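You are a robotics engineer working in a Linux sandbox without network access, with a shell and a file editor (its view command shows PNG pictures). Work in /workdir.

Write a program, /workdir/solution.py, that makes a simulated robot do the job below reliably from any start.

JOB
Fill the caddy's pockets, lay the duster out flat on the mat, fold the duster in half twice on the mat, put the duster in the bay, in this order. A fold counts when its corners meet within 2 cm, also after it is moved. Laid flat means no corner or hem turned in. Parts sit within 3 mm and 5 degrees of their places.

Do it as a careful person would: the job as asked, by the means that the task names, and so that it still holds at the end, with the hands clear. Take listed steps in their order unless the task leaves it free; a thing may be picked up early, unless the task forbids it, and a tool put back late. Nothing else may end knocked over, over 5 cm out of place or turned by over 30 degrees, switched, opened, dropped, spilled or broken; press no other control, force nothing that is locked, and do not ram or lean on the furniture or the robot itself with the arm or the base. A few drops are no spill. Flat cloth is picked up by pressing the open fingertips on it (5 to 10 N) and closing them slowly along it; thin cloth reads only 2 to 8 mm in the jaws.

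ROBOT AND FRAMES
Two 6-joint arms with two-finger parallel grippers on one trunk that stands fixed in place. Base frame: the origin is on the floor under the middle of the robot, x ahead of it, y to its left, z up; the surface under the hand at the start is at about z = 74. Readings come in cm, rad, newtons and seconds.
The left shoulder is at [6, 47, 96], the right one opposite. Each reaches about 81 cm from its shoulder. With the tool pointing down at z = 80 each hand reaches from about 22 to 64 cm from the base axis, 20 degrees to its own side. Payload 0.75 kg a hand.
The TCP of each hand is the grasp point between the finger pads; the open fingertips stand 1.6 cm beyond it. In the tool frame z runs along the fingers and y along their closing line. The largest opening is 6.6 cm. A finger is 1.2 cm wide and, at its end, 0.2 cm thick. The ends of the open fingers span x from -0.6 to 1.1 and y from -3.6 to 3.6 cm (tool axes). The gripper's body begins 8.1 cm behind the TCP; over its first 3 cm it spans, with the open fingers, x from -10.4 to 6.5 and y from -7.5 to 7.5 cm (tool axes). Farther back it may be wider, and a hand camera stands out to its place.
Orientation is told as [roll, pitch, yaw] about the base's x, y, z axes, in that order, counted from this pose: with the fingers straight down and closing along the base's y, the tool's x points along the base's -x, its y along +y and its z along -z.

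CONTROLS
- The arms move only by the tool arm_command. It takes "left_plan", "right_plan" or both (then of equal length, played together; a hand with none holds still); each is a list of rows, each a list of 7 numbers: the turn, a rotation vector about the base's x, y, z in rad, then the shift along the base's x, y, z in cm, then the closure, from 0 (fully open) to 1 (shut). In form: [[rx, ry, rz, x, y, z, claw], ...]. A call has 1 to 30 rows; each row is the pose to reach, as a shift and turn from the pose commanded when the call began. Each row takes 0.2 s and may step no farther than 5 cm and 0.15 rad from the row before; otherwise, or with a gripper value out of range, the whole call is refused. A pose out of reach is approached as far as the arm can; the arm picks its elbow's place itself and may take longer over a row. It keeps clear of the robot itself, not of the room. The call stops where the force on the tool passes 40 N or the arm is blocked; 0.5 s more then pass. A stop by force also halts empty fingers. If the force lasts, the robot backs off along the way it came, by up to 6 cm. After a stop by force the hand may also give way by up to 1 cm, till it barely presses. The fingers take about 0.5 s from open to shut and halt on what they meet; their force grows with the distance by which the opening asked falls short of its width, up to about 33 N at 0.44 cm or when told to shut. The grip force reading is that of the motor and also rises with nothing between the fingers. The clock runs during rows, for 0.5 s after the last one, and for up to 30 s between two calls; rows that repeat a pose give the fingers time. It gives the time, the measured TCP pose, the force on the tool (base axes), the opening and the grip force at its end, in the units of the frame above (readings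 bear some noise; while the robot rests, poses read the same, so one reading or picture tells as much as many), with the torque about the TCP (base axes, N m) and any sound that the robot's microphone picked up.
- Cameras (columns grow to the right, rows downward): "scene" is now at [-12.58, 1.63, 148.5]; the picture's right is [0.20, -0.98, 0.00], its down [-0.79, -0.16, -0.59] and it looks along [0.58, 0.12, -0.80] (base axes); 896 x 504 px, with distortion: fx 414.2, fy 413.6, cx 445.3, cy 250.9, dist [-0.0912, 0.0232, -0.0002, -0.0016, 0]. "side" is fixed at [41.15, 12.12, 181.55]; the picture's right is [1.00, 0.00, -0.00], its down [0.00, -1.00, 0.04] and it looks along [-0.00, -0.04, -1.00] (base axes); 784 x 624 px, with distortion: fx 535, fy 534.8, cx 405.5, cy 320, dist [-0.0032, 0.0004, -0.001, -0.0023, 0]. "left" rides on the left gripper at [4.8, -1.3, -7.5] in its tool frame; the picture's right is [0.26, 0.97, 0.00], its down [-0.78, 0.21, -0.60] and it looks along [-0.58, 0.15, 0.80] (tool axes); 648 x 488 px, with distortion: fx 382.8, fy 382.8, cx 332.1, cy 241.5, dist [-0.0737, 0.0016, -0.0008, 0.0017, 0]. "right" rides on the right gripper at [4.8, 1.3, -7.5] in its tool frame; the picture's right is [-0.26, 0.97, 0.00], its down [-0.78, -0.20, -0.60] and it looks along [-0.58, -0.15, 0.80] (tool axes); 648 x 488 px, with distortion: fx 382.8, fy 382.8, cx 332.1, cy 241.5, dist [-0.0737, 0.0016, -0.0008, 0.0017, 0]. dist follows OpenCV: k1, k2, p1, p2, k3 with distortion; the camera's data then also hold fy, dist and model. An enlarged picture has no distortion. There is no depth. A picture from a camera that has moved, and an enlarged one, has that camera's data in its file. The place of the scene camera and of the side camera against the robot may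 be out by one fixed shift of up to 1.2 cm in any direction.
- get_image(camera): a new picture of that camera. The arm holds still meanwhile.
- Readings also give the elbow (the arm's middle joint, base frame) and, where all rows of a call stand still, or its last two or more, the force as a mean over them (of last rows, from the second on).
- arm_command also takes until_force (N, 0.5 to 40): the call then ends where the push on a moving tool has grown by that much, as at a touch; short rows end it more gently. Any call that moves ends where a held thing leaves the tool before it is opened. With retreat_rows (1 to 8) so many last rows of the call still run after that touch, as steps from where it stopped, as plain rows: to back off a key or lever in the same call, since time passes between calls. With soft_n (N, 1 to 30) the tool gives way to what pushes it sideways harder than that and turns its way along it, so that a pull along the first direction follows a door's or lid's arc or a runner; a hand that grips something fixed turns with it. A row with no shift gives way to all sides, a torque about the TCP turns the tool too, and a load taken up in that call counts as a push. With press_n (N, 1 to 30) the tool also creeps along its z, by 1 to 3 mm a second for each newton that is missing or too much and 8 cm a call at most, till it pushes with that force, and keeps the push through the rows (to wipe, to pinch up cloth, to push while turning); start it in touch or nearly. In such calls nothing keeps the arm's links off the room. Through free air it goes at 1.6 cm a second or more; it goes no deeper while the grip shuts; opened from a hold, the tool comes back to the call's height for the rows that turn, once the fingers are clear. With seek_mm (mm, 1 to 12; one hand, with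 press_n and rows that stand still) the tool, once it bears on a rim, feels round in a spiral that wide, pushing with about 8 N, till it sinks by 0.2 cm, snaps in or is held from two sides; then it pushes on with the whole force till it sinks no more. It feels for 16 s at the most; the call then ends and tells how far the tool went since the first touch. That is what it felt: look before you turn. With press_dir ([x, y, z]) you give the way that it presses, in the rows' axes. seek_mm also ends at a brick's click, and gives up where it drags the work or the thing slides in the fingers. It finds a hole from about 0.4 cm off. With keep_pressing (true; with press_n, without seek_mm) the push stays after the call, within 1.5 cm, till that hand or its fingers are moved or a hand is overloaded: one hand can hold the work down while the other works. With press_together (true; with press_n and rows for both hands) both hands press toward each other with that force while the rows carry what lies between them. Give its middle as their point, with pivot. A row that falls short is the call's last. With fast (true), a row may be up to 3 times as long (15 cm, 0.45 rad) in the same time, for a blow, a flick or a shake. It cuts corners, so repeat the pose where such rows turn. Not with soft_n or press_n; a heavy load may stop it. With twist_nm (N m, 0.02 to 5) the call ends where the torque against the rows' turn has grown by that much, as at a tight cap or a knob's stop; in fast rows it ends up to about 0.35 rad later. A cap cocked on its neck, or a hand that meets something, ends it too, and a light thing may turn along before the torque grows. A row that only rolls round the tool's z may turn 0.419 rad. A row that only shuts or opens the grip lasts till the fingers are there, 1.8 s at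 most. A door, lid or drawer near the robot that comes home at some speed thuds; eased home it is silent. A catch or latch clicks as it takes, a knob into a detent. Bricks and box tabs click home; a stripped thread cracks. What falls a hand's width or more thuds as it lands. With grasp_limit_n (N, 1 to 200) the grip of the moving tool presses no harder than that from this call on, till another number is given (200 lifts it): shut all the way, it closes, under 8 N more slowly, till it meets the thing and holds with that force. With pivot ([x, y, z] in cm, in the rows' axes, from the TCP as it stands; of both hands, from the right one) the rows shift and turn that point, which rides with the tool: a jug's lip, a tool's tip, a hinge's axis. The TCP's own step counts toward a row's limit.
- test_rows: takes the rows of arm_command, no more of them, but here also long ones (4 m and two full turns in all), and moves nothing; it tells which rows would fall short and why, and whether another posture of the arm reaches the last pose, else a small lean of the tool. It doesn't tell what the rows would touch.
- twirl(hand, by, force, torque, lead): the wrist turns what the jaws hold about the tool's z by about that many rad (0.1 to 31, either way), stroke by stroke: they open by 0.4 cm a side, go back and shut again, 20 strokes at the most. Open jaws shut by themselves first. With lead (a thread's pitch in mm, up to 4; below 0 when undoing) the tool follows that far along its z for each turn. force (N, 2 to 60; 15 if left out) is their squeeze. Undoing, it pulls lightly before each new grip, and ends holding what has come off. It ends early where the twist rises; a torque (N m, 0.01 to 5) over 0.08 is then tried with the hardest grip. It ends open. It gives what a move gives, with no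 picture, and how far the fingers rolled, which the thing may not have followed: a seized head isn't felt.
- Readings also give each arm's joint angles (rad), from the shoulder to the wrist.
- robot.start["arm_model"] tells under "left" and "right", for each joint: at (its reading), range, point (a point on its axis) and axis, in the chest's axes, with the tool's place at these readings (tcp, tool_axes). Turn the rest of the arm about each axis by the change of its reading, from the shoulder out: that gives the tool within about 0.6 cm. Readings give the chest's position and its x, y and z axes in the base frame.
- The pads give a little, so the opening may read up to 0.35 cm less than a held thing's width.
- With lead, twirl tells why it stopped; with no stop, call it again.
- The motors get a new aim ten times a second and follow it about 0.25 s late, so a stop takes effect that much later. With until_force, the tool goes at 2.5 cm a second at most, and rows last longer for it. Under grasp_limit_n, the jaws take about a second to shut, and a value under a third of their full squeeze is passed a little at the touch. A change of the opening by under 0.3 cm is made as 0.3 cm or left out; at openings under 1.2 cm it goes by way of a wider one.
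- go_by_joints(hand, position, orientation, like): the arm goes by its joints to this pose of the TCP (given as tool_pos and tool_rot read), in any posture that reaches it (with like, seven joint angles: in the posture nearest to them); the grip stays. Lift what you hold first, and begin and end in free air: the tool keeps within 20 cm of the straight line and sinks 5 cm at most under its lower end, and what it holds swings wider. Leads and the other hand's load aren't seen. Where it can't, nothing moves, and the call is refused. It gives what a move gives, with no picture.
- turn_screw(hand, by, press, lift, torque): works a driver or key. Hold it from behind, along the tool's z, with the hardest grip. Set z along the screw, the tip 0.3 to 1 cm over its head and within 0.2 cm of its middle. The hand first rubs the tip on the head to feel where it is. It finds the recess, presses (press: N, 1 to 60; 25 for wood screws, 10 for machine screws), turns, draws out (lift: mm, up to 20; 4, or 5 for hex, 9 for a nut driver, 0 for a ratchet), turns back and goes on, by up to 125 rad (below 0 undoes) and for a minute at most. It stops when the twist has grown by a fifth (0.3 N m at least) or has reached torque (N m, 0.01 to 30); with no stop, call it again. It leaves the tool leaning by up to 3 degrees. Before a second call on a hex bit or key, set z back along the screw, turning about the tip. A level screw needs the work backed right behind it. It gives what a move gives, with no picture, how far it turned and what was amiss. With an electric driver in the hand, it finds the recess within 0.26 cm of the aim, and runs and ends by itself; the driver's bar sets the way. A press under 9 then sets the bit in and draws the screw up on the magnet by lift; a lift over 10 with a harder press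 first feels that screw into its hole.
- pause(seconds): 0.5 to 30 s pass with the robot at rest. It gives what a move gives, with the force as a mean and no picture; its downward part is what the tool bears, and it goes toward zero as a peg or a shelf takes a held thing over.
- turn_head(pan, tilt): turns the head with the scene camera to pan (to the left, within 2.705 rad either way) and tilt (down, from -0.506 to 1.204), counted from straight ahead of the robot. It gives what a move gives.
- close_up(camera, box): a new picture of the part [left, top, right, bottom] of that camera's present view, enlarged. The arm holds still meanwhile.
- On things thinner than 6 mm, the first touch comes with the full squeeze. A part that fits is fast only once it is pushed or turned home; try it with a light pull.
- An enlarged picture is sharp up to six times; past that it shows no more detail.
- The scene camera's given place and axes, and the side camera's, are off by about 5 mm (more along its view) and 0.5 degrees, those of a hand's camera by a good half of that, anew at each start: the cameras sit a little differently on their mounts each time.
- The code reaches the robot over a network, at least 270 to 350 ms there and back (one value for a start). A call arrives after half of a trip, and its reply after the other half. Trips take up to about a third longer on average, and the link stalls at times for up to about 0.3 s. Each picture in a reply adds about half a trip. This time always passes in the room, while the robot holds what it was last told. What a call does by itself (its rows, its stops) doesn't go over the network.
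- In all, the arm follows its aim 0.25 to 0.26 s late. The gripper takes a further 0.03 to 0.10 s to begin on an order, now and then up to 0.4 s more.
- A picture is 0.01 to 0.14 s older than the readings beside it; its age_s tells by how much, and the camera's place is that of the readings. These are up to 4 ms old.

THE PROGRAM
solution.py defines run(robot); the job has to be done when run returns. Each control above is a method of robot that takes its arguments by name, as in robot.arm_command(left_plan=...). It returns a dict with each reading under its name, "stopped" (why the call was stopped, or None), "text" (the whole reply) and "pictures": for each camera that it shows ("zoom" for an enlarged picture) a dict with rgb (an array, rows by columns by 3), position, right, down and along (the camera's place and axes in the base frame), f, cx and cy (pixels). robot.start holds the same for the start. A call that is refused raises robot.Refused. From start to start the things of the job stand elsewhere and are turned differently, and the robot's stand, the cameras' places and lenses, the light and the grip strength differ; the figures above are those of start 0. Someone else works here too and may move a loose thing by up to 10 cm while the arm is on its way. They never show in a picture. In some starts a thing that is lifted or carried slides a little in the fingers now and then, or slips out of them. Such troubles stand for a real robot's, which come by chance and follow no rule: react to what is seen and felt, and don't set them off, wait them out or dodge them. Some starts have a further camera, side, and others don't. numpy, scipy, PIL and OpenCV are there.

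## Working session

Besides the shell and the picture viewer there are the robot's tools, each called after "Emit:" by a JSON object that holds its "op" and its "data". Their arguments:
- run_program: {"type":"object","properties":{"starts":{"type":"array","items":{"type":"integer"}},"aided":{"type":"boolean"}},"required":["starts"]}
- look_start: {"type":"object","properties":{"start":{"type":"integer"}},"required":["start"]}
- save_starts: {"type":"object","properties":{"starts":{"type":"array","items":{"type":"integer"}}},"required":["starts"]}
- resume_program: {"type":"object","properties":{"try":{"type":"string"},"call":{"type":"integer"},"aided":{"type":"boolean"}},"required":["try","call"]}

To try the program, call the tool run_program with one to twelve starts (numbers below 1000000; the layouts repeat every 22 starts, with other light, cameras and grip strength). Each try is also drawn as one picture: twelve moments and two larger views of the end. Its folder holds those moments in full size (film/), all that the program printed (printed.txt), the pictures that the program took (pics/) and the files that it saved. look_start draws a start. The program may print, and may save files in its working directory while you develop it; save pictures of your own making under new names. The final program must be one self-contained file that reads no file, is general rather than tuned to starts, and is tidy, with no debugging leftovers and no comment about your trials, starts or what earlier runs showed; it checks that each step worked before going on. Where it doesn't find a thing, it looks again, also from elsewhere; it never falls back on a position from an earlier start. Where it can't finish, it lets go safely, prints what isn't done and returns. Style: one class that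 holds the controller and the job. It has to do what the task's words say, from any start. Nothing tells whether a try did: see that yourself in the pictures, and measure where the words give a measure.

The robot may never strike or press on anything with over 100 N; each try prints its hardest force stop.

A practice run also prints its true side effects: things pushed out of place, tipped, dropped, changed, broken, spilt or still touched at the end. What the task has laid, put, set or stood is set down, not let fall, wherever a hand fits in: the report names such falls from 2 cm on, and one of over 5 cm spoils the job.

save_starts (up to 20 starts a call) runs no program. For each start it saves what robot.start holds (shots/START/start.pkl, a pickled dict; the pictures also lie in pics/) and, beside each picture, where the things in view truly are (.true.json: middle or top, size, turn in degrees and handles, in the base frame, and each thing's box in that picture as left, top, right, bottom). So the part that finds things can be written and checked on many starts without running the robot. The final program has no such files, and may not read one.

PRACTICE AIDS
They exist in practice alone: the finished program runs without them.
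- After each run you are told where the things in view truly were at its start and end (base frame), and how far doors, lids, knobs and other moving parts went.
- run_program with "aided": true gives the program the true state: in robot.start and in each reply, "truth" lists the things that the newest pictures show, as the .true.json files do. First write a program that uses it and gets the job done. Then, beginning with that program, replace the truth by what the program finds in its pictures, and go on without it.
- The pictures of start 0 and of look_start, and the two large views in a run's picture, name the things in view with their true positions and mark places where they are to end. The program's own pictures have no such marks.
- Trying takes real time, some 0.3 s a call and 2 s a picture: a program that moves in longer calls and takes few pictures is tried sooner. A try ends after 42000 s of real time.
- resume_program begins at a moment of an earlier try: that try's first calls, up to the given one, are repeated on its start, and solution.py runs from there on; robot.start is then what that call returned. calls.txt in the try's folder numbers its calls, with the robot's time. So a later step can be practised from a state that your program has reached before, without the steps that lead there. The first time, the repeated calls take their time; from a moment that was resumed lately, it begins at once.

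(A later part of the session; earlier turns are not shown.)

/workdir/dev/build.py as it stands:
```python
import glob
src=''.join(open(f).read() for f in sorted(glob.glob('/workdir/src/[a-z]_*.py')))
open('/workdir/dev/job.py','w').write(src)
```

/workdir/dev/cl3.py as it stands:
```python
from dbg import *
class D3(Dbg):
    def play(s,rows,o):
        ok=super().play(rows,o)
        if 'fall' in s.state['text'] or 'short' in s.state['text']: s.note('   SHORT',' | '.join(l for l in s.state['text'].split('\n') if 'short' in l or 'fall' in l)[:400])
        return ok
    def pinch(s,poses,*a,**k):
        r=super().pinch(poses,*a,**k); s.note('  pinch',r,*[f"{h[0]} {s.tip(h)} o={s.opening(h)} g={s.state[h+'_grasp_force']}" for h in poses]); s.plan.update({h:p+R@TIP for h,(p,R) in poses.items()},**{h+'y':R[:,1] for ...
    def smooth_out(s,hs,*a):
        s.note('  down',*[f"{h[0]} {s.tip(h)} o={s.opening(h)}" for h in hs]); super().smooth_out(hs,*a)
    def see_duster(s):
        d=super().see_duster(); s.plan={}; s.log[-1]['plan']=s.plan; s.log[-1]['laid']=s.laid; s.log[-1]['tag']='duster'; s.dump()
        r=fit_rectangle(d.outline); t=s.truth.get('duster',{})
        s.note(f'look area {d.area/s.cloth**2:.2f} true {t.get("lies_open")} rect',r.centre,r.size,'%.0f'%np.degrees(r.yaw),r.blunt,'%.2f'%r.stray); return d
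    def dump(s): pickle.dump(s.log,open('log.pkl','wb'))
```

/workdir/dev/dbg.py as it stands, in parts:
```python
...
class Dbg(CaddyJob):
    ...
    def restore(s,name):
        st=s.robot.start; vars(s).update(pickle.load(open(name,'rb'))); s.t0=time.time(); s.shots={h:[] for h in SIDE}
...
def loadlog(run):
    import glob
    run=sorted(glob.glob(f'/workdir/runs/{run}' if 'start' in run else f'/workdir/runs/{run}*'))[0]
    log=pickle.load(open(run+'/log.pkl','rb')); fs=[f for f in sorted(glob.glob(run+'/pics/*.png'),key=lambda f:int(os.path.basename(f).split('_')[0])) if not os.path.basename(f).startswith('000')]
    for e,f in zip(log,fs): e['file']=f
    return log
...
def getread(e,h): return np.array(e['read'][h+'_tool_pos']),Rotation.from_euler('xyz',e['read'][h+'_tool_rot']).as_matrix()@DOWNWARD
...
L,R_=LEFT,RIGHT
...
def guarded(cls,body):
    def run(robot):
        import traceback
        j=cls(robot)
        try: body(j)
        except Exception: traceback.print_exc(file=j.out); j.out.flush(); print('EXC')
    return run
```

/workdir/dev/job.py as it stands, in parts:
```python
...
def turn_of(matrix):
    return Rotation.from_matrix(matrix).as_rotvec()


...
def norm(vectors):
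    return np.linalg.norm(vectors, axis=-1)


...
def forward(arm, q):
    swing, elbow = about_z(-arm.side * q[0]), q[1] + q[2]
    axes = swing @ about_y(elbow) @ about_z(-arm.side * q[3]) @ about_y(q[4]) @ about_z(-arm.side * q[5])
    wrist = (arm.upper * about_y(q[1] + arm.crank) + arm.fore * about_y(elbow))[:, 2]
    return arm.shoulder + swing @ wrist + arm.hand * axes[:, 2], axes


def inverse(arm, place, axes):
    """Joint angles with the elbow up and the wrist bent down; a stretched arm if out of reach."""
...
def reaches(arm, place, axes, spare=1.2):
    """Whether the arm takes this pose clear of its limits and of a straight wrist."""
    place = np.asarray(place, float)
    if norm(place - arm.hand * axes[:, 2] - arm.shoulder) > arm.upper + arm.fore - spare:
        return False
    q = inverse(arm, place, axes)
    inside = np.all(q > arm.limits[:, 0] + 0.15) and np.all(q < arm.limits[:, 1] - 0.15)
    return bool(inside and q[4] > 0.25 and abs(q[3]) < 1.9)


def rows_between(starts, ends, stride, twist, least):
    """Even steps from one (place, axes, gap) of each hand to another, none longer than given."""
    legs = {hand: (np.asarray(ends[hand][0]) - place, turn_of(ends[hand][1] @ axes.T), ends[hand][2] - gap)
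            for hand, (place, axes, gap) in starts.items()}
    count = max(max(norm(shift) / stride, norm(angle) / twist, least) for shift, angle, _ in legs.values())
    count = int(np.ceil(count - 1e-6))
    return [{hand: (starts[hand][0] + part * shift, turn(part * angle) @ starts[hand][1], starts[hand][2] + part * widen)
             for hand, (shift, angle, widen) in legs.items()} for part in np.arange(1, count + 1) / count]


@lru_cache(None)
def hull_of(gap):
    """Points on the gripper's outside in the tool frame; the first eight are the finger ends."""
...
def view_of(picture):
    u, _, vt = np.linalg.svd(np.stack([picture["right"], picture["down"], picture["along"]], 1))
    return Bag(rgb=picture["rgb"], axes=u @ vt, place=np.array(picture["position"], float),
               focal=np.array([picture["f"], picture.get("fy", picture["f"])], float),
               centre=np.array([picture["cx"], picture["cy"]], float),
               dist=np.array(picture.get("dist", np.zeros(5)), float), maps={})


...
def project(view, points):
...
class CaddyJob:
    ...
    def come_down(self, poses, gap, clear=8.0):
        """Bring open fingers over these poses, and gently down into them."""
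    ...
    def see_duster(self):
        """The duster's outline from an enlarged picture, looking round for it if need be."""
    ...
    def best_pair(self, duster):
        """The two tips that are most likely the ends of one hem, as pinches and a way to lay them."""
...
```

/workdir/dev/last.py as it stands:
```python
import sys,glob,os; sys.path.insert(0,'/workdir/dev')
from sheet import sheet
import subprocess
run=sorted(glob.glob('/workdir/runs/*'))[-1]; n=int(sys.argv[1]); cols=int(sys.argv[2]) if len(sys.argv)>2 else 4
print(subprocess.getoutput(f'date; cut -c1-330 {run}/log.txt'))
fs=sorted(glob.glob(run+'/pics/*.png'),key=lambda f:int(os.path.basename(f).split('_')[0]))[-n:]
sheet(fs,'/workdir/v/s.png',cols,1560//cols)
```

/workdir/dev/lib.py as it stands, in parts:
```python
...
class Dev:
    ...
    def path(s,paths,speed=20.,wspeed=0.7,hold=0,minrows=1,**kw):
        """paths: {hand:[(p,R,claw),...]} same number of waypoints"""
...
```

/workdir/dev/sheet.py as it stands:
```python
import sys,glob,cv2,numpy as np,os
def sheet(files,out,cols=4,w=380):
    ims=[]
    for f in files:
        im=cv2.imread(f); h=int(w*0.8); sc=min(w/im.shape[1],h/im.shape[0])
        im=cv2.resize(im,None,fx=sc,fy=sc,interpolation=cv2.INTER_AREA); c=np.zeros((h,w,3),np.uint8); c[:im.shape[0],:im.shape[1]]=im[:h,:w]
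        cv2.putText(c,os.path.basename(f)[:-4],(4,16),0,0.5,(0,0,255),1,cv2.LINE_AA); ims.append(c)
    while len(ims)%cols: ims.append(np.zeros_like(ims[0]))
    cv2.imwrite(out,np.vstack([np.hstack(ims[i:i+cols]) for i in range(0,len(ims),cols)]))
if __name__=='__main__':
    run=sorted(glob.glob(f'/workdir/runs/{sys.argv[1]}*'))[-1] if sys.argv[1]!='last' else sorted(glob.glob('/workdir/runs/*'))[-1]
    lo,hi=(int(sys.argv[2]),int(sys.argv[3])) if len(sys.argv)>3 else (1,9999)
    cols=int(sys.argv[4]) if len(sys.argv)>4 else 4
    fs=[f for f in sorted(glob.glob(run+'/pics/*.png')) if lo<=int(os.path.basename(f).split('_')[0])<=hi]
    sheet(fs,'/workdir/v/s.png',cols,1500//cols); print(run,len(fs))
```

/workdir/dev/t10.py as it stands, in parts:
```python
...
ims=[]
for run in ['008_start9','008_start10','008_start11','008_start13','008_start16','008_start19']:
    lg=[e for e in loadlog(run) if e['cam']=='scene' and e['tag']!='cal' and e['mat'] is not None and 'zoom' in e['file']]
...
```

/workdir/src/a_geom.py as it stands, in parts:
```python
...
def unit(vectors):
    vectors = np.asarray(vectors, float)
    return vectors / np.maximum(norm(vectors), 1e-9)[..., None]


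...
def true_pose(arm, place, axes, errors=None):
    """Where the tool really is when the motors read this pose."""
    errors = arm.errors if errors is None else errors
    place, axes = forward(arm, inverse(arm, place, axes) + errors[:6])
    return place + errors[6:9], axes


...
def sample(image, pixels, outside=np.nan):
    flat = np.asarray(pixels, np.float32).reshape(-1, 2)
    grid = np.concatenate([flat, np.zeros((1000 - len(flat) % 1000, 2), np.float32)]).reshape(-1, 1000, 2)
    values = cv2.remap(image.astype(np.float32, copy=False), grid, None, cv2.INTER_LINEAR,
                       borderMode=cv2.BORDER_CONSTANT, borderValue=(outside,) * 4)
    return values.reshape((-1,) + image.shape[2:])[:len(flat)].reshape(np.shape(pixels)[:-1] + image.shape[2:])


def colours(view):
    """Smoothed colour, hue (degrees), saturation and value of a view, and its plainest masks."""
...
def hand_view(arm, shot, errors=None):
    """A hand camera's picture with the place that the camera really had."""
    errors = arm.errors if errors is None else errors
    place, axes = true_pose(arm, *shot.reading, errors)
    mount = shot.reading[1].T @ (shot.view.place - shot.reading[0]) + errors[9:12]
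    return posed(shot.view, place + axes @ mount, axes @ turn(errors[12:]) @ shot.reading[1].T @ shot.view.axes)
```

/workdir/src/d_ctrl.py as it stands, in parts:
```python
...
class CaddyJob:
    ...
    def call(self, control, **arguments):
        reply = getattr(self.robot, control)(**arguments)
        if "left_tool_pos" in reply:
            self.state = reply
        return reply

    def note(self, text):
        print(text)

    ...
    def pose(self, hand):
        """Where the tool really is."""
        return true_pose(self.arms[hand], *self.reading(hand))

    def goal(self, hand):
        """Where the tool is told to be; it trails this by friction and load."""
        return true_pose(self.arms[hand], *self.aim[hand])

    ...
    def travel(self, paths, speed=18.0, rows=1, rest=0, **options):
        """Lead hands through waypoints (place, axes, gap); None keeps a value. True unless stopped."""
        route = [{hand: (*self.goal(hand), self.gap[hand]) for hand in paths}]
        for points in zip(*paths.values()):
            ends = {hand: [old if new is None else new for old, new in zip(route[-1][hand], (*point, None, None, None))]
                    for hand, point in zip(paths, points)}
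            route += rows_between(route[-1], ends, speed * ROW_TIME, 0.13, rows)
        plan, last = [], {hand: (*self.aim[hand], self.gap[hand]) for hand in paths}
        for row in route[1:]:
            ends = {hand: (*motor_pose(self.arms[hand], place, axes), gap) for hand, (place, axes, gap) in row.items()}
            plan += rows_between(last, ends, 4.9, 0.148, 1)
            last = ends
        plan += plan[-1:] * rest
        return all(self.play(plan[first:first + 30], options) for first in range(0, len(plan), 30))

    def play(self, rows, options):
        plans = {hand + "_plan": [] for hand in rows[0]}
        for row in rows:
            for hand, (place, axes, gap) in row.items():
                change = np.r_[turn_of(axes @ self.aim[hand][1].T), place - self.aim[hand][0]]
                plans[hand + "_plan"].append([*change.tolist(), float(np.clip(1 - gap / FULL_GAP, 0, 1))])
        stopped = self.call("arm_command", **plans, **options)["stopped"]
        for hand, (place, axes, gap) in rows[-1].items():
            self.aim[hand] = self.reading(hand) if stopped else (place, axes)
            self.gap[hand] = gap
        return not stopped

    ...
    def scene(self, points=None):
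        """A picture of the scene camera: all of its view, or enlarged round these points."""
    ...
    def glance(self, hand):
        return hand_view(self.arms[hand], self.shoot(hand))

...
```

View /workdir/v/s.png

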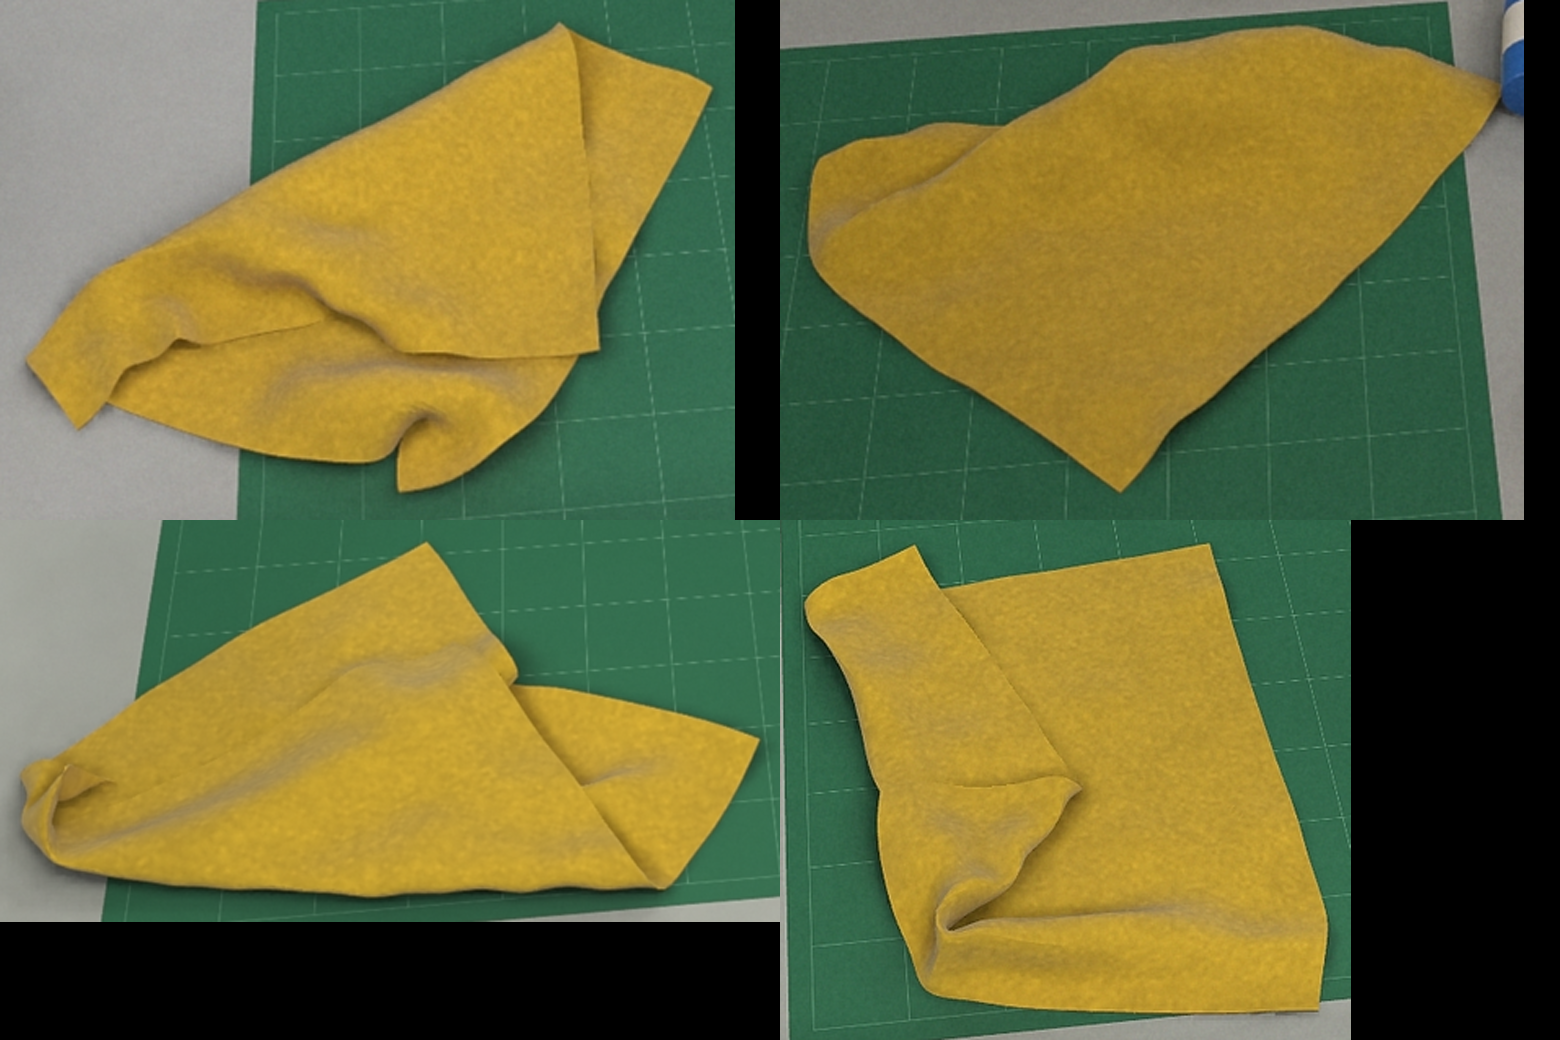

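```bash
cd /workdir; python3 - <<'E'
s=open('src/a_geom.py').read()
s=s.replace('''    place = np.asarray(place, float)
    if norm(place - arm.hand''','''    place = place - arm.errors[6:9]
    if norm(place - arm.hand''')
s=s.replace('''    q = inverse(arm, place, axes)
    inside''','''    q = inverse(arm, place, axes) - arm.errors[:6]
    inside''')
a=s.index('def rows_between'); b=s.index('@lru_cache(None)\ndef hull_of')
s=s[:a]+'''def rows_between(arms, starts, ends, stride, twist, least):
    """Even steps from one (place, axes, gap) of each hand to another, none longer than given.

    The tools go straight, and turn the way that their joints can follow.
    """
    angles = {hand: [inverse(arms[hand], *pose[:2]) for pose in (starts[hand], ends[hand])] for hand in starts}

    def between(hand, part):
        (place, _, gap), (q, end_q) = starts[hand], angles[hand]
        return (place + part * (ends[hand][0] - place), forward(arms[hand], q + part * (end_q - q))[1],
                gap + part * (ends[hand][2] - gap))

    count = least
    for hand in starts:
        axes = [between(hand, part)[1] for part in np.linspace(0, 1, 7)]
        swing = 6 * max(norm(turn_of(after @ before.T)) for before, after in zip(axes, axes[1:]))
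        count = max(count, norm(ends[hand][0] - starts[hand][0]) / stride, swing / twist)
    count = int(np.ceil(count - 1e-6))
    return [{hand: between(hand, part) for hand in starts} for part in np.arange(1, count + 1) / count]


'''+s[b:]
open('src/a_geom.py','w').write(s)
s=open('src/d_ctrl.py').read()
s=s.replace("rows_between(route[-1], ends,","rows_between(self.arms, route[-1], ends,").replace("rows_between(last, ends, 4.9, 0.148, 1)","rows_between(self.arms, last, ends, 4.9, 0.146, 1)")
s=s.replace('''        stopped = self.call("arm_command", **plans, **options)["stopped"]
''','''        reply = self.call("arm_command", **plans, **options)
        stopped = reply["stopped"] or "out of reach" in reply["text"]
''')
open('src/d_ctrl.py','w').write(s)
E
python3 dev/build.py; cat > solution.py <<'E'
import sys; sys.path.insert(0,'/workdir/dev')
from cl3 import *
def body(j):
    j.restore('/workdir/runs/020_start3/s2.pkl'); d=j.see_duster(); p=j.best_pair(d)
    for h,g in p.grips.items(): j.note(h,g.yaw,g.pose[0],inverse(j.arms[h],*g.pose),j.state[h+'_joint angles'],j.goal(h)[0],body_(g))
    j.come_down({h:g.pose for h,g in p.grips.items()},4.5); j.note(j.state['text']); j.scene(); j.glance(R_)
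import job
def body_(g): return job.body(*g.pose,4.5)[16:,2].min()
run=guarded(D3,body)
E
```

```text
(no output)
```

Emit:
{"op": "resume_program", "data": {"try": "020_start3", "call": 66, "aided": true}}

```text
start 3: the program ran to its end; ended at 155 s after 6 calls; force stops 0; side effects: sk cloth is still touched; picture: runs/022_start3/film.png
truly, at the start (base frame, cm): lens cleaner bottle middle [57.7, -6.5, 78.8], turned 148.0 degrees; pocket line tester middle [34.4, -17.9, 77.4], turned 72.0 degrees; pocket torch middle [58.2, -14.6, 77.8], turned 102.0 degrees; fuse case middle [32.9, -11.2, 75.8], turned -15.0 degrees; spare lock relay middle [40.9, -9.8, 75.9], turned -101.0 degrees; spare push switch middle [65.4, -13.9, 75.8], turned -63.0 degrees; small screw pot middle [45.6, -17.2, 76.0], turned 21.0 degrees; duster middle [52.7, 37.3, 76.1], its own corners [[55.0, 45.1, 74.1], [53.0, 38.5, 74.1], [44.2, 28.7, 74.1], [57.8, 33.1, 76.4]], 24% lying open; mat top [49.6, 14.0, 74.0], turned -90.0 degrees; bay top [55.6, -32.5, 74.4], turned -90.0 degrees
truly, at the end (base frame, cm): lens cleaner bottle middle [64.0, -8.7, 75.6], turned -97.0 degrees; pocket line tester middle [34.4, -17.9, 77.4], turned 72.0 degrees; pocket torch middle [58.2, -14.6, 77.8], turned 102.0 degrees; fuse case middle [32.9, -11.2, 75.8], turned -15.0 degrees; spare lock relay middle [40.9, -9.8, 75.9], turned -101.0 degrees; spare push switch middle [65.4, -13.9, 75.8], turned -63.0 degrees; small screw pot middle [45.6, -17.2, 76.0], turned 21.0 degrees; duster middle [56.3, 10.3, 74.9], its own corners [[60.5, -1.3, 74.1], [61.1, -7.0, 74.1], [39.4, 12.4, 74.0], [62.0, 23.9, 74.1]], 57% lying open; mat top [49.6, 14.0, 74.0], turned -90.0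 degrees; bay top [55.6, -32.5, 74.4], turned -90.0 degrees; sealed screw tub middle [91.6, 36.0, 77.2], turned -93.0 degrees; leaflet middle [82.5, -10.8, 87.3], turned -85.0 degrees; product box middle [90.6, 52.0, 77.0], turned -86.0 degrees; service caddy middle [48.8, -32.5, 75.2], turned -90.0 degrees
```

```bash
cd /workdir; python3 dev/last.py 2 2
```

```text
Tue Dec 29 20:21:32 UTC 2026
[67|p1|t142|r3] look area 0.63 true 0.58 rect [56.86 10.97] [27.29 20.99] -43 [6.92 3.72 0.15 2.43] 4.87
[67|p1|t142|r3] left -2.515890393959615 [59.46 24.83 75.92] [ 0.42  1.04  0.88 -0.07  1.18 -2.07] [-0.236, -0.393, 0.0, 2.025, 0.003, 1.532, -0.283] [ 30.01  53.01 101.99] 75.86009315448597
[67|p1|t142|r3] right 0.6257022596301782 [42.28 11.12 75.8 ] [ 1.09  1.14  0.81 -0.46  0.65  0.75] [-0.471, -0.223, 0.0, 1.782, 0.241, 1.908, -0.361] [ 30.01 -52.99 101.99] 74.99102802810631
[70|p1|t154|r58] t: 153.5
left_tool_pos: [58.99, 23.95, 75.92]
left_tool_rot: [-0.018, 0.089, -2.557]
left_wrist_force: [0.5, -0.4, 0.7]
left_torque: [0.05, 0.15, 0.04]
left_opening: 4.42
left_grasp_force: 0.0
left_joint angles: [0.44, 1.042, 0.0, 0.874, -0.093, 1.196, -2.084]
left_elbow: [32.18, 34.71, 106.01]
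right_tool_pos: [40.67, 11.32, 76.3]
right_tool_rot: [0.057, -0.674, 0.62]
right_wrist_force: [1.6, 3.5, 9.6]
right_torque: [-0.18, -0.04, -0.09]
right_opening: 4.29
right_grasp_force: 0.1
right_joint angles: [1.105, 1.073, 0.0, 0.953, -0.492, 0.532, 0.815]
right_elbow: [19.11, -20.91, 105.09]
left joints allow a turn about the tool's z of: [0.873, -5.061]
right joints allow a turn about the tool's z of: [2.269, -3.84]
chest position: [-0.01, 0.0, 95.99]
chest axes: [[1.0, 0.0, 0.0002], [0.0, 1.0, 0.0001], [-0.0002, -0.0001, 1.0]]
head pan, tilt: [-0.098, 0.901]
```

View /workdir/v/s.png

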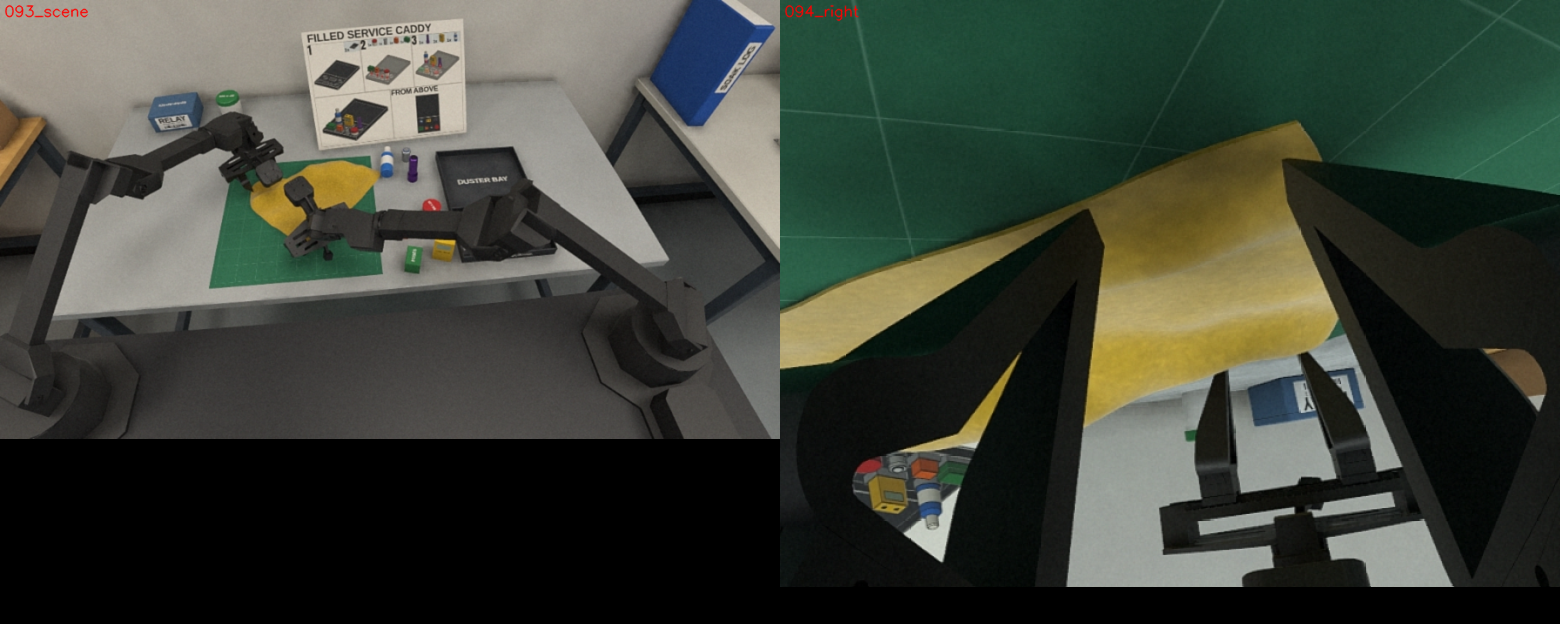

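```bash
cd /workdir; cat > dev/t12.py <<'E'
import sys; sys.path.insert(0,'/workdir/dev')
from states import *
ims=[]
for run in ['008_start9','008_start13','020_start3','020_start14']:
    lg=loadlog(run)
    for h in (R_,L):
        E=[e for e in lg if e['cam']==h and e['tag']=='cal']; V=[view_of({**e['pic'],'rgb':cv2.imread(e['file'])[:,:,::-1].copy()}) for e in E]
        im=np.median([v.rgb for v in V],0).astype(np.uint8)[:,:,::-1]; im=(255*(im/255.)**.6).astype(np.uint8)
        p,R=getread(E[-1],h); gap=E[-1]['read'][h+'_opening']
        for s in(-1,1):
            P=np.array([[x,s*(gap/2+y),1.6] for x in(-.6,1.1) for y in (0,.25)]); px=project(V[-1],p+P@R.T); c=px.mean(0).astype(int)
            cr=cv2.resize(np.ascontiguousarray(im[c[1]-48:c[1]+48,c[0]-48:c[0]+48]),None,fx=4,fy=4,interpolation=cv2.INTER_CUBIC)
            for q in px: cv2.circle(cr,tuple(((q-c+48.5)*4).astype(int)),3,(0,0,255),-1)
            cv2.putText(cr,run[9:]+h+str(c),(3,14),0,.5,(255,255,255),1); ims.append(cr)
cv2.imwrite('/workdir/v/s.png',np.vstack([np.hstack(ims[i:i+4]) for i in range(0,12,4)]))
E
python3 dev/t12.py
```

```text
(no output)
```

View /workdir/v/s.png

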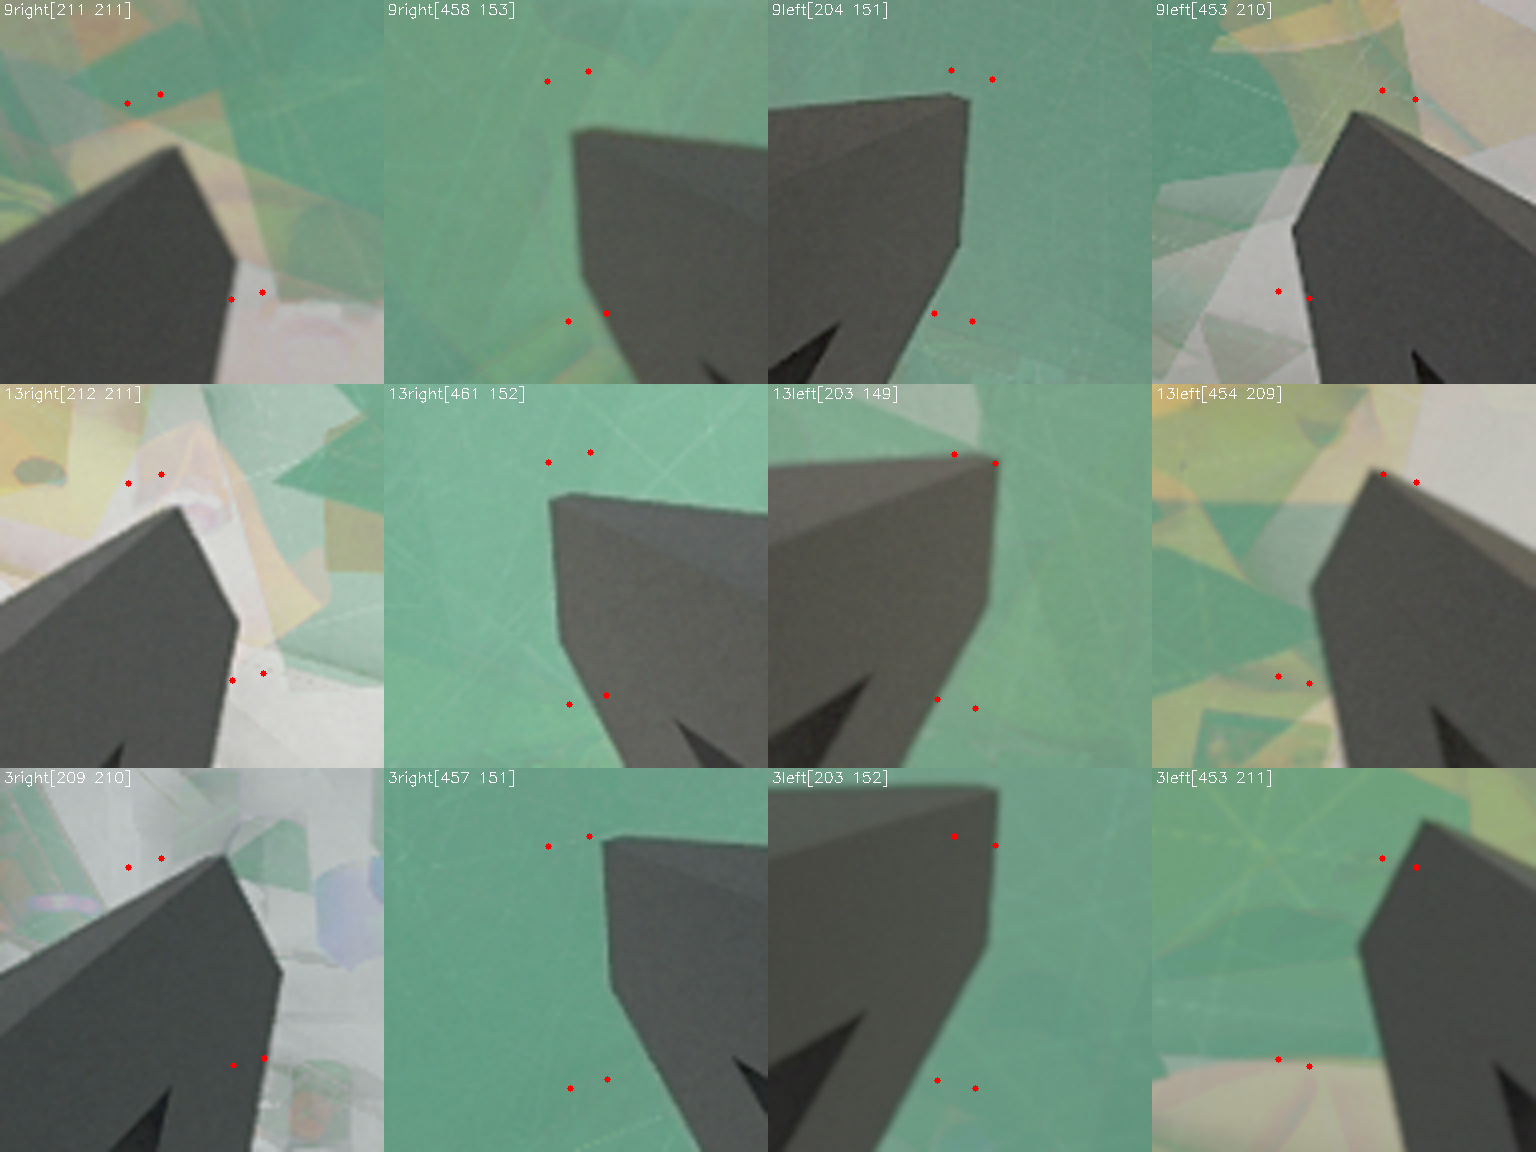

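```bash
cd /workdir; python3 - <<'E'
s=open('src/a_geom.py').read()
s+='''

def finger_marks(gap):
    """The front corners of the two finger pads, in the tool frame."""
    return np.array([[-0.4, side * gap / 2, 1.6] for side in (-1, 1)])


def find_finger_marks(shots, gap):
    """The pixels of those corners. The fingers are what stays dark in all pictures of a hand camera."""
    view, (place, axes) = shots[0].view, shots[0].reading
    bright = np.percentile([colours(shot.view).smooth[..., 1] for shot in shots], 70, axis=0)
    marks = []
    for mark in finger_marks(gap):
        inward = np.array([0, -np.sign(mark[1]), 0])
        pixel, ahead, behind = project(view, place + (mark + [[0, 0, 0], [-1, 0, 0] + inward, [1, 0, 0] - inward]) @ axes.T)
        spots = pixel + np.mgrid[-32:32:0.25, -32:32:0.25].reshape(2, -1).T
        values = sample(bright, spots)
        finger = sample(bright, behind[None])[0]
        dark = spots[values < (finger + np.percentile(values[values > finger + 15], 15)) / 2]
        marks.append(dark[(dark @ (ahead - pixel)).argmax()])
    return np.array(marks)
'''
open('src/a_geom.py','w').write(s)
E
python3 dev/build.py; cat > dev/t12.py <<'E'
import sys; sys.path.insert(0,'/workdir/dev')
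from states import *
out=[]
for run in ['008_start9','008_start10','008_start11','008_start13','008_start16','008_start19','020_start0','020_start3','020_start7','020_start14']:
    lg=loadlog(run)
    for h in (R_,L):
        E=[e for e in lg if e['cam']==h and e['tag']=='cal']; S=[Bag(view=view_of({**e['pic'],'rgb':cv2.imread(e['file'])[:,:,::-1].copy()}),reading=getread(e,h)) for e in E]
        gap=E[-1]['read'][h+'_opening']; px=find_finger_marks(S,gap); arm=lg[-1]['arms'][h]
        def res(m):
            er=arm.errors.copy(); er[9:12]=m; v=hand_view(arm,S[0],er); p,R=true_pose(arm,*S[0].reading,er)
            return (project(v,p+finger_marks(gap)@R.T)-px).ravel()
        f=least_squares(res,np.zeros(3)); out.append(np.r_[f.x,arm.errors[9:12]]); print(run,h[0],gap,f.x,arm.errors[9:12],f.fun)
out=np.array(out); print(out.mean(0),out.std(0),(out[:,:3]-out[:,3:]).mean(0),(out[:,:3]-out[:,3:]).std(0))
E
python3 dev/t12.py
```

```text
008_start9 r 6.59 [ 2.73  0.48 -3.26] [ 0.19  0.06 -0.1 ] [ 1.22  5.44 -1.13 -5.1 ]
008_start9 l 6.59 [-0.02  0.17  1.59] [-0.    0.13 -0.02] [ 0.41 -1.93 -0.46  2.14]
008_start10 r 6.6 [-0.03 -0.33  1.61] [-0.01 -0.25 -0.63] [-0.23 -1.08  0.21  0.97]
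008_start10 l 6.6 [ 0.95 -0.96 -0.02] [ 0.18 -0.2  -0.34] [-0.67  3.11  0.73 -3.41]
008_start11 r 6.59 [0.69 0.95 0.24] [-0.05  0.37  0.02] [-0.5  -2.27  0.45  2.06]
008_start11 l 6.59 [ 2.62 -0.54 -3.64] [ 0.2   0.03 -0.35] [  2.77 -12.52  -2.99  13.33]
008_start13 r 6.6 [ 1.17  0.85 -0.36] [ 0.16  0.05 -0.2 ] [-0.73 -3.29  0.66  3.  ]
008_start13 l 6.6 [-0.15  0.15  1.73] [-0.14  0.04 -0.18] [ 0.67 -3.06 -0.74  3.39]Traceback (most recent call last):
  File "/workdir/dev/t12.py", line 8, in <module>
    gap=E[-1]['read'][h+'_opening']; px=find_finger_marks(S,gap); arm=lg[-1]['arms'][h]
                                        ~~~~~~~~~~~~~~~~~^^^^^^^
  File "/workdir/dev/job.py", line 390, in find_finger_marks
    dark = spots[values < (finger + np.percentile(values[values > finger + 15], 15)) / 2]
                                    ~~~~~~~~~~~~~^^^^^^^^^^^^^^^^^^^^^^^^^^^^^^^^^^
    return _quantile_unchecked(
        a, q, axis, out, overwrite_input, method, keepdims, weights)
    return _ureduce(a,
                    func=_quantile_ureduce_func,
    ...<5 lines>...
                    overwrite_input=overwrite_input,
                    method=method)
    r = func(a, **kwargs)
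    result = _quantile(arr,
                       quantiles=q,
    ...<2 lines>...
                       out=out,
                       weights=wgt)
    slices_having_nans = np.isnan(arr[-1, ...])
                                  ~~~^^^^^^^^^
IndexError: index -1 is out of bounds for axis 0 with size 0
```

```bash
cd /workdir; python3 - <<'E'
s=open('src/a_geom.py').read()
a=s.index('def find_finger_marks')
s=s[:a]+'''def find_finger_marks(shots, gap):
    """The pixels of those corners. The fingers are what stays dark in all pictures of a hand camera."""
    view, (place, axes) = shots[0].view, shots[0].reading
    bright = np.percentile([colours(shot.view).smooth[..., 1] for shot in shots], 80, axis=0).astype(np.float32)
    marks = []
    for mark in finger_marks(gap):
        pixel, ahead = project(view, place + (mark - [[0, 0, 0], [1, np.sign(mark[1]), 0]]) @ axes.T)
        spots = pixel + np.mgrid[-36:36:0.25, -36:36:0.25].reshape(2, -1).T
        values, advance = sample(bright, spots), (spots - pixel) @ unit(ahead - pixel)
        dark = values < (np.percentile(values, 4) + np.percentile(values[advance > 20], 10)) / 2
        marks.append(spots[dark][advance[dark].argmax()])
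    return np.array(marks)
'''
open('src/a_geom.py','w').write(s)
E
python3 dev/build.py; python3 dev/t12.py
```

```text
008_start9 r 6.59 [ 0.02 -0.16  1.67] [ 0.19  0.06 -0.1 ] [ 0.54  2.5  -0.49 -2.25]
008_start9 l 6.59 [-0.    0.17  1.73] [-0.    0.13 -0.02] [ 0.43 -2.02 -0.47  2.25]
008_start10 r 6.6 [ 0.01 -0.35  1.8 ] [-0.01 -0.25 -0.63] [ 0.13  0.62 -0.12 -0.56]
008_start10 l 6.6 [ 0.22 -0.22  1.4 ] [ 0.18 -0.2  -0.34] [ 0.11 -0.5  -0.12  0.55]
008_start11 r 6.59 [0.01 0.19 1.65] [-0.05  0.37  0.02] [ 0.38  1.74 -0.33 -1.56]
008_start11 l 6.59 [0.24 0.01 1.37] [ 0.2   0.03 -0.35] [ 0.24 -1.11 -0.26  1.23]
008_start13 r 6.6 [ 0.11 -0.14  1.61] [ 0.16  0.05 -0.2 ] [ 0.47  2.19 -0.43 -1.97]
008_start13 l 6.6 [-0.13  0.17  1.86] [-0.14  0.04 -0.18] [ 0.74 -3.42 -0.82  3.79]
008_start16 r 6.59 [ 0.18 -0.03  1.49] [ 0.08  0.02 -0.02] [ 0.11  0.53 -0.1  -0.47]
008_start16 l 6.59 [ 0.32 -0.03  1.33] [ 0.32  0.07 -0.09] [ 0.04 -0.19 -0.04  0.21]
008_start19 r 6.61 [-0.06 -0.27  1.85] [-0.11 -0.18 -0.66] [ 0.7   3.33 -0.63 -2.98]
008_start19 l 6.61 [-0.25  0.09  2.05] [-0.33 -0.01  0.04] [ 0.7  -3.3  -0.77  3.69]
020_start0 r 6.59 [-0.09 -0.07  1.87] [-0.09 -0.08  0.17] [ 0.63  2.93 -0.56 -2.62]
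020_start0 l 6.59 [-0.26  0.12  2.07] [-0.35 -0.04  0.07] [ 0.71 -3.35 -0.79  3.74]
020_start3 r 6.59 [ 0.02 -0.37  1.65] [-0.02 -0.24 -0.16] [-0.36 -1.66  0.32  1.49]
020_start3 l 6.59 [-0.5   0.08  2.32] [-0.63 -0.02  0.1 ] [ 0.99 -4.63 -1.1   5.2 ]
020_start7 r 6.6 [0.25 0.21 1.3 ] [ 0.29  0.22 -0.01] [ 0.18  0.85 -0.17 -0.77]
020_start7 l 6.6 [-0.06  0.38  1.64] [-0.04  0.42 -0.1 ] [-0.66  3.09  0.73 -3.42]
020_start14 r 6.61 [0.18 0.22 1.4 ] [ 0.2   0.13 -0.19] [ 0.2   0.91 -0.18 -0.82]
020_start14 l 6.61 [ 0.3  -0.16  1.19] [ 0.55 -0.37 -0.75] [-0.01  0.07  0.02 -0.07]
[ 0.02 -0.01  1.66  0.02  0.01 -0.17] [0.2  0.2  0.28 0.26 0.19 0.25] [ 0.   -0.01  1.83] [0.09 0.12 0.3 ]
```

```bash
cd /workdir; cat > dev/t13.py <<'E'
import sys; sys.path.insert(0,'/workdir/dev')
from states import *
ims=[]
for run in ['008_start9']:
    lg=loadlog(run)
    for h in (R_,L):
        E=[e for e in lg if e['cam']==h and e['tag']=='cal']; S=[Bag(view=view_of({**e['pic'],'rgb':cv2.imread(e['file'])[:,:,::-1].copy()}),reading=getread(e,h)) for e in E]
        gap=E[-1]['read'][h+'_opening']; px=find_finger_marks(S,gap); im=S[0].view.rgb[:,:,::-1].copy(); p,R=S[0].reading
        for q in px: cv2.circle(im,tuple(q.astype(int)),3,(0,0,255),-1)
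        for q in project(S[0].view,p+finger_marks(gap)@R.T): cv2.circle(im,tuple(q.astype(int)),3,(255,0,0),-1)
        print(px,project(S[0].view,p+finger_marks(gap)@R.T),R.T@(S[0].view.place-p))
        ims.append(im[60:300])
cv2.imwrite('/workdir/v/s.png',np.hstack(ims))
E
python3 dev/t13.py
```

```text
[[214.53 267.11]
 [480.94 214.57]] [[226.03 231.36]
 [457.19 178.82]] [ 4.91  1.31 -7.43]
[[178.13 211.92]
 [448.38 264.68]] [[207.13 176.17]
 [439.63 228.93]] [ 4.85 -1.29 -7.39]
```

View /workdir/v/s.png

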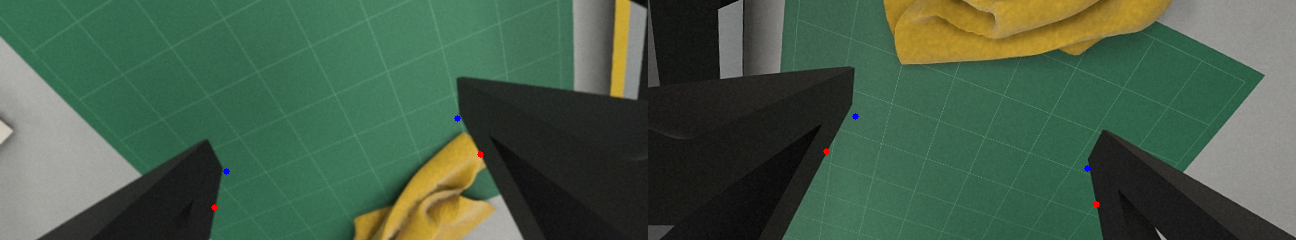

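```bash
cd /workdir; sed -i 's/\[\[-0.4, side \* gap \/ 2, 1.6\]/[[0.9, side * gap \/ 2, 1.6]/; s/\[1, np.sign(mark\[1\]), 0\]\]/[-1.5, np.sign(mark[1]), 0]]/; s/The front corners of the two finger pads/The corners of the two finger pads on the camera'"'"'s side/' src/a_geom.py; python3 dev/build.py; python3 dev/t12.py
```

```text
008_start9 r 6.59 [ 0.07 -0.1   0.21] [ 0.19  0.06 -0.1 ] [-0.08 -0.31  0.07  0.28]
008_start9 l 6.59 [-0.03  0.13  0.02] [-0.    0.13 -0.02] [-0.13  0.58  0.16 -0.63]
008_start10 r 6.6 [-0.07 -0.29 -0.5 ] [-0.01 -0.25 -0.63] [-0.14 -0.54  0.12  0.5 ]
008_start10 l 6.6 [ 0.22 -0.3  -0.28] [ 0.18 -0.2  -0.34] [-0.33  1.43  0.4  -1.57]
008_start11 r 6.59 [0.04 0.24 0.25] [-0.05  0.37  0.02] [-0.16 -0.62  0.13  0.56]
008_start11 l 6.59 [ 0.23 -0.06 -0.34] [ 0.2   0.03 -0.35] [-0.17  0.74  0.2  -0.8 ]
008_start13 r 6.6 [ 0.11 -0.09 -0.01] [ 0.16  0.05 -0.2 ] [-0.01 -0.02  0.    0.02]
008_start13 l 6.6 [-0.18  0.1  -0.14] [-0.14  0.04 -0.18] [-0.04  0.16  0.04 -0.17]
008_start16 r 6.59 [0.24 0.   0.14] [ 0.08  0.02 -0.02] [-0.03 -0.11  0.02  0.1 ]
008_start16 l 6.59 [ 0.38 -0.06 -0.02] [ 0.32  0.07 -0.09] [-0.06  0.26  0.07 -0.28]
008_start19 r 6.61 [-0.18 -0.2  -0.55] [-0.11 -0.18 -0.66] [-0.01 -0.03  0.01  0.03]
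008_start19 l 6.61 [-0.35  0.02  0.01] [-0.33 -0.01  0.04] [-0.05  0.21  0.06 -0.23]
020_start0 r 6.59 [-0.09 -0.01  0.39] [-0.09 -0.08  0.17] [-0.14 -0.55  0.12  0.5 ]
020_start0 l 6.59 [-0.34  0.05  0.15] [-0.35 -0.04  0.07] [-0.06  0.27  0.08 -0.3 ]
020_start3 r 6.59 [ 0.01 -0.36 -0.2 ] [-0.02 -0.24 -0.16] [-0.16 -0.61  0.13  0.56]
020_start3 l 6.59 [-0.62 -0.01  0.2 ] [-0.63 -0.02  0.1 ] [-0.09  0.38  0.11 -0.42]
020_start7 r 6.6 [0.35 0.25 0.2 ] [ 0.29  0.22 -0.01] [-0.25 -0.99  0.21  0.9 ]
020_start7 l 6.6 [-0.02  0.35  0.03] [-0.04  0.42 -0.1 ] [-0.34  1.46  0.4  -1.6 ]
020_start14 r 6.61 [ 0.23  0.26 -0.12] [ 0.2   0.13 -0.19] [-0.09 -0.35  0.08  0.32]
020_start14 l 6.61 [ 0.57 -0.43 -0.73] [ 0.55 -0.37 -0.75] [-0.18  0.79  0.21 -0.86]
[ 0.03 -0.03 -0.06  0.02  0.01 -0.17] [0.28 0.21 0.29 0.26 0.19 0.25] [ 0.01 -0.03  0.11] [0.06 0.08 0.09]
```

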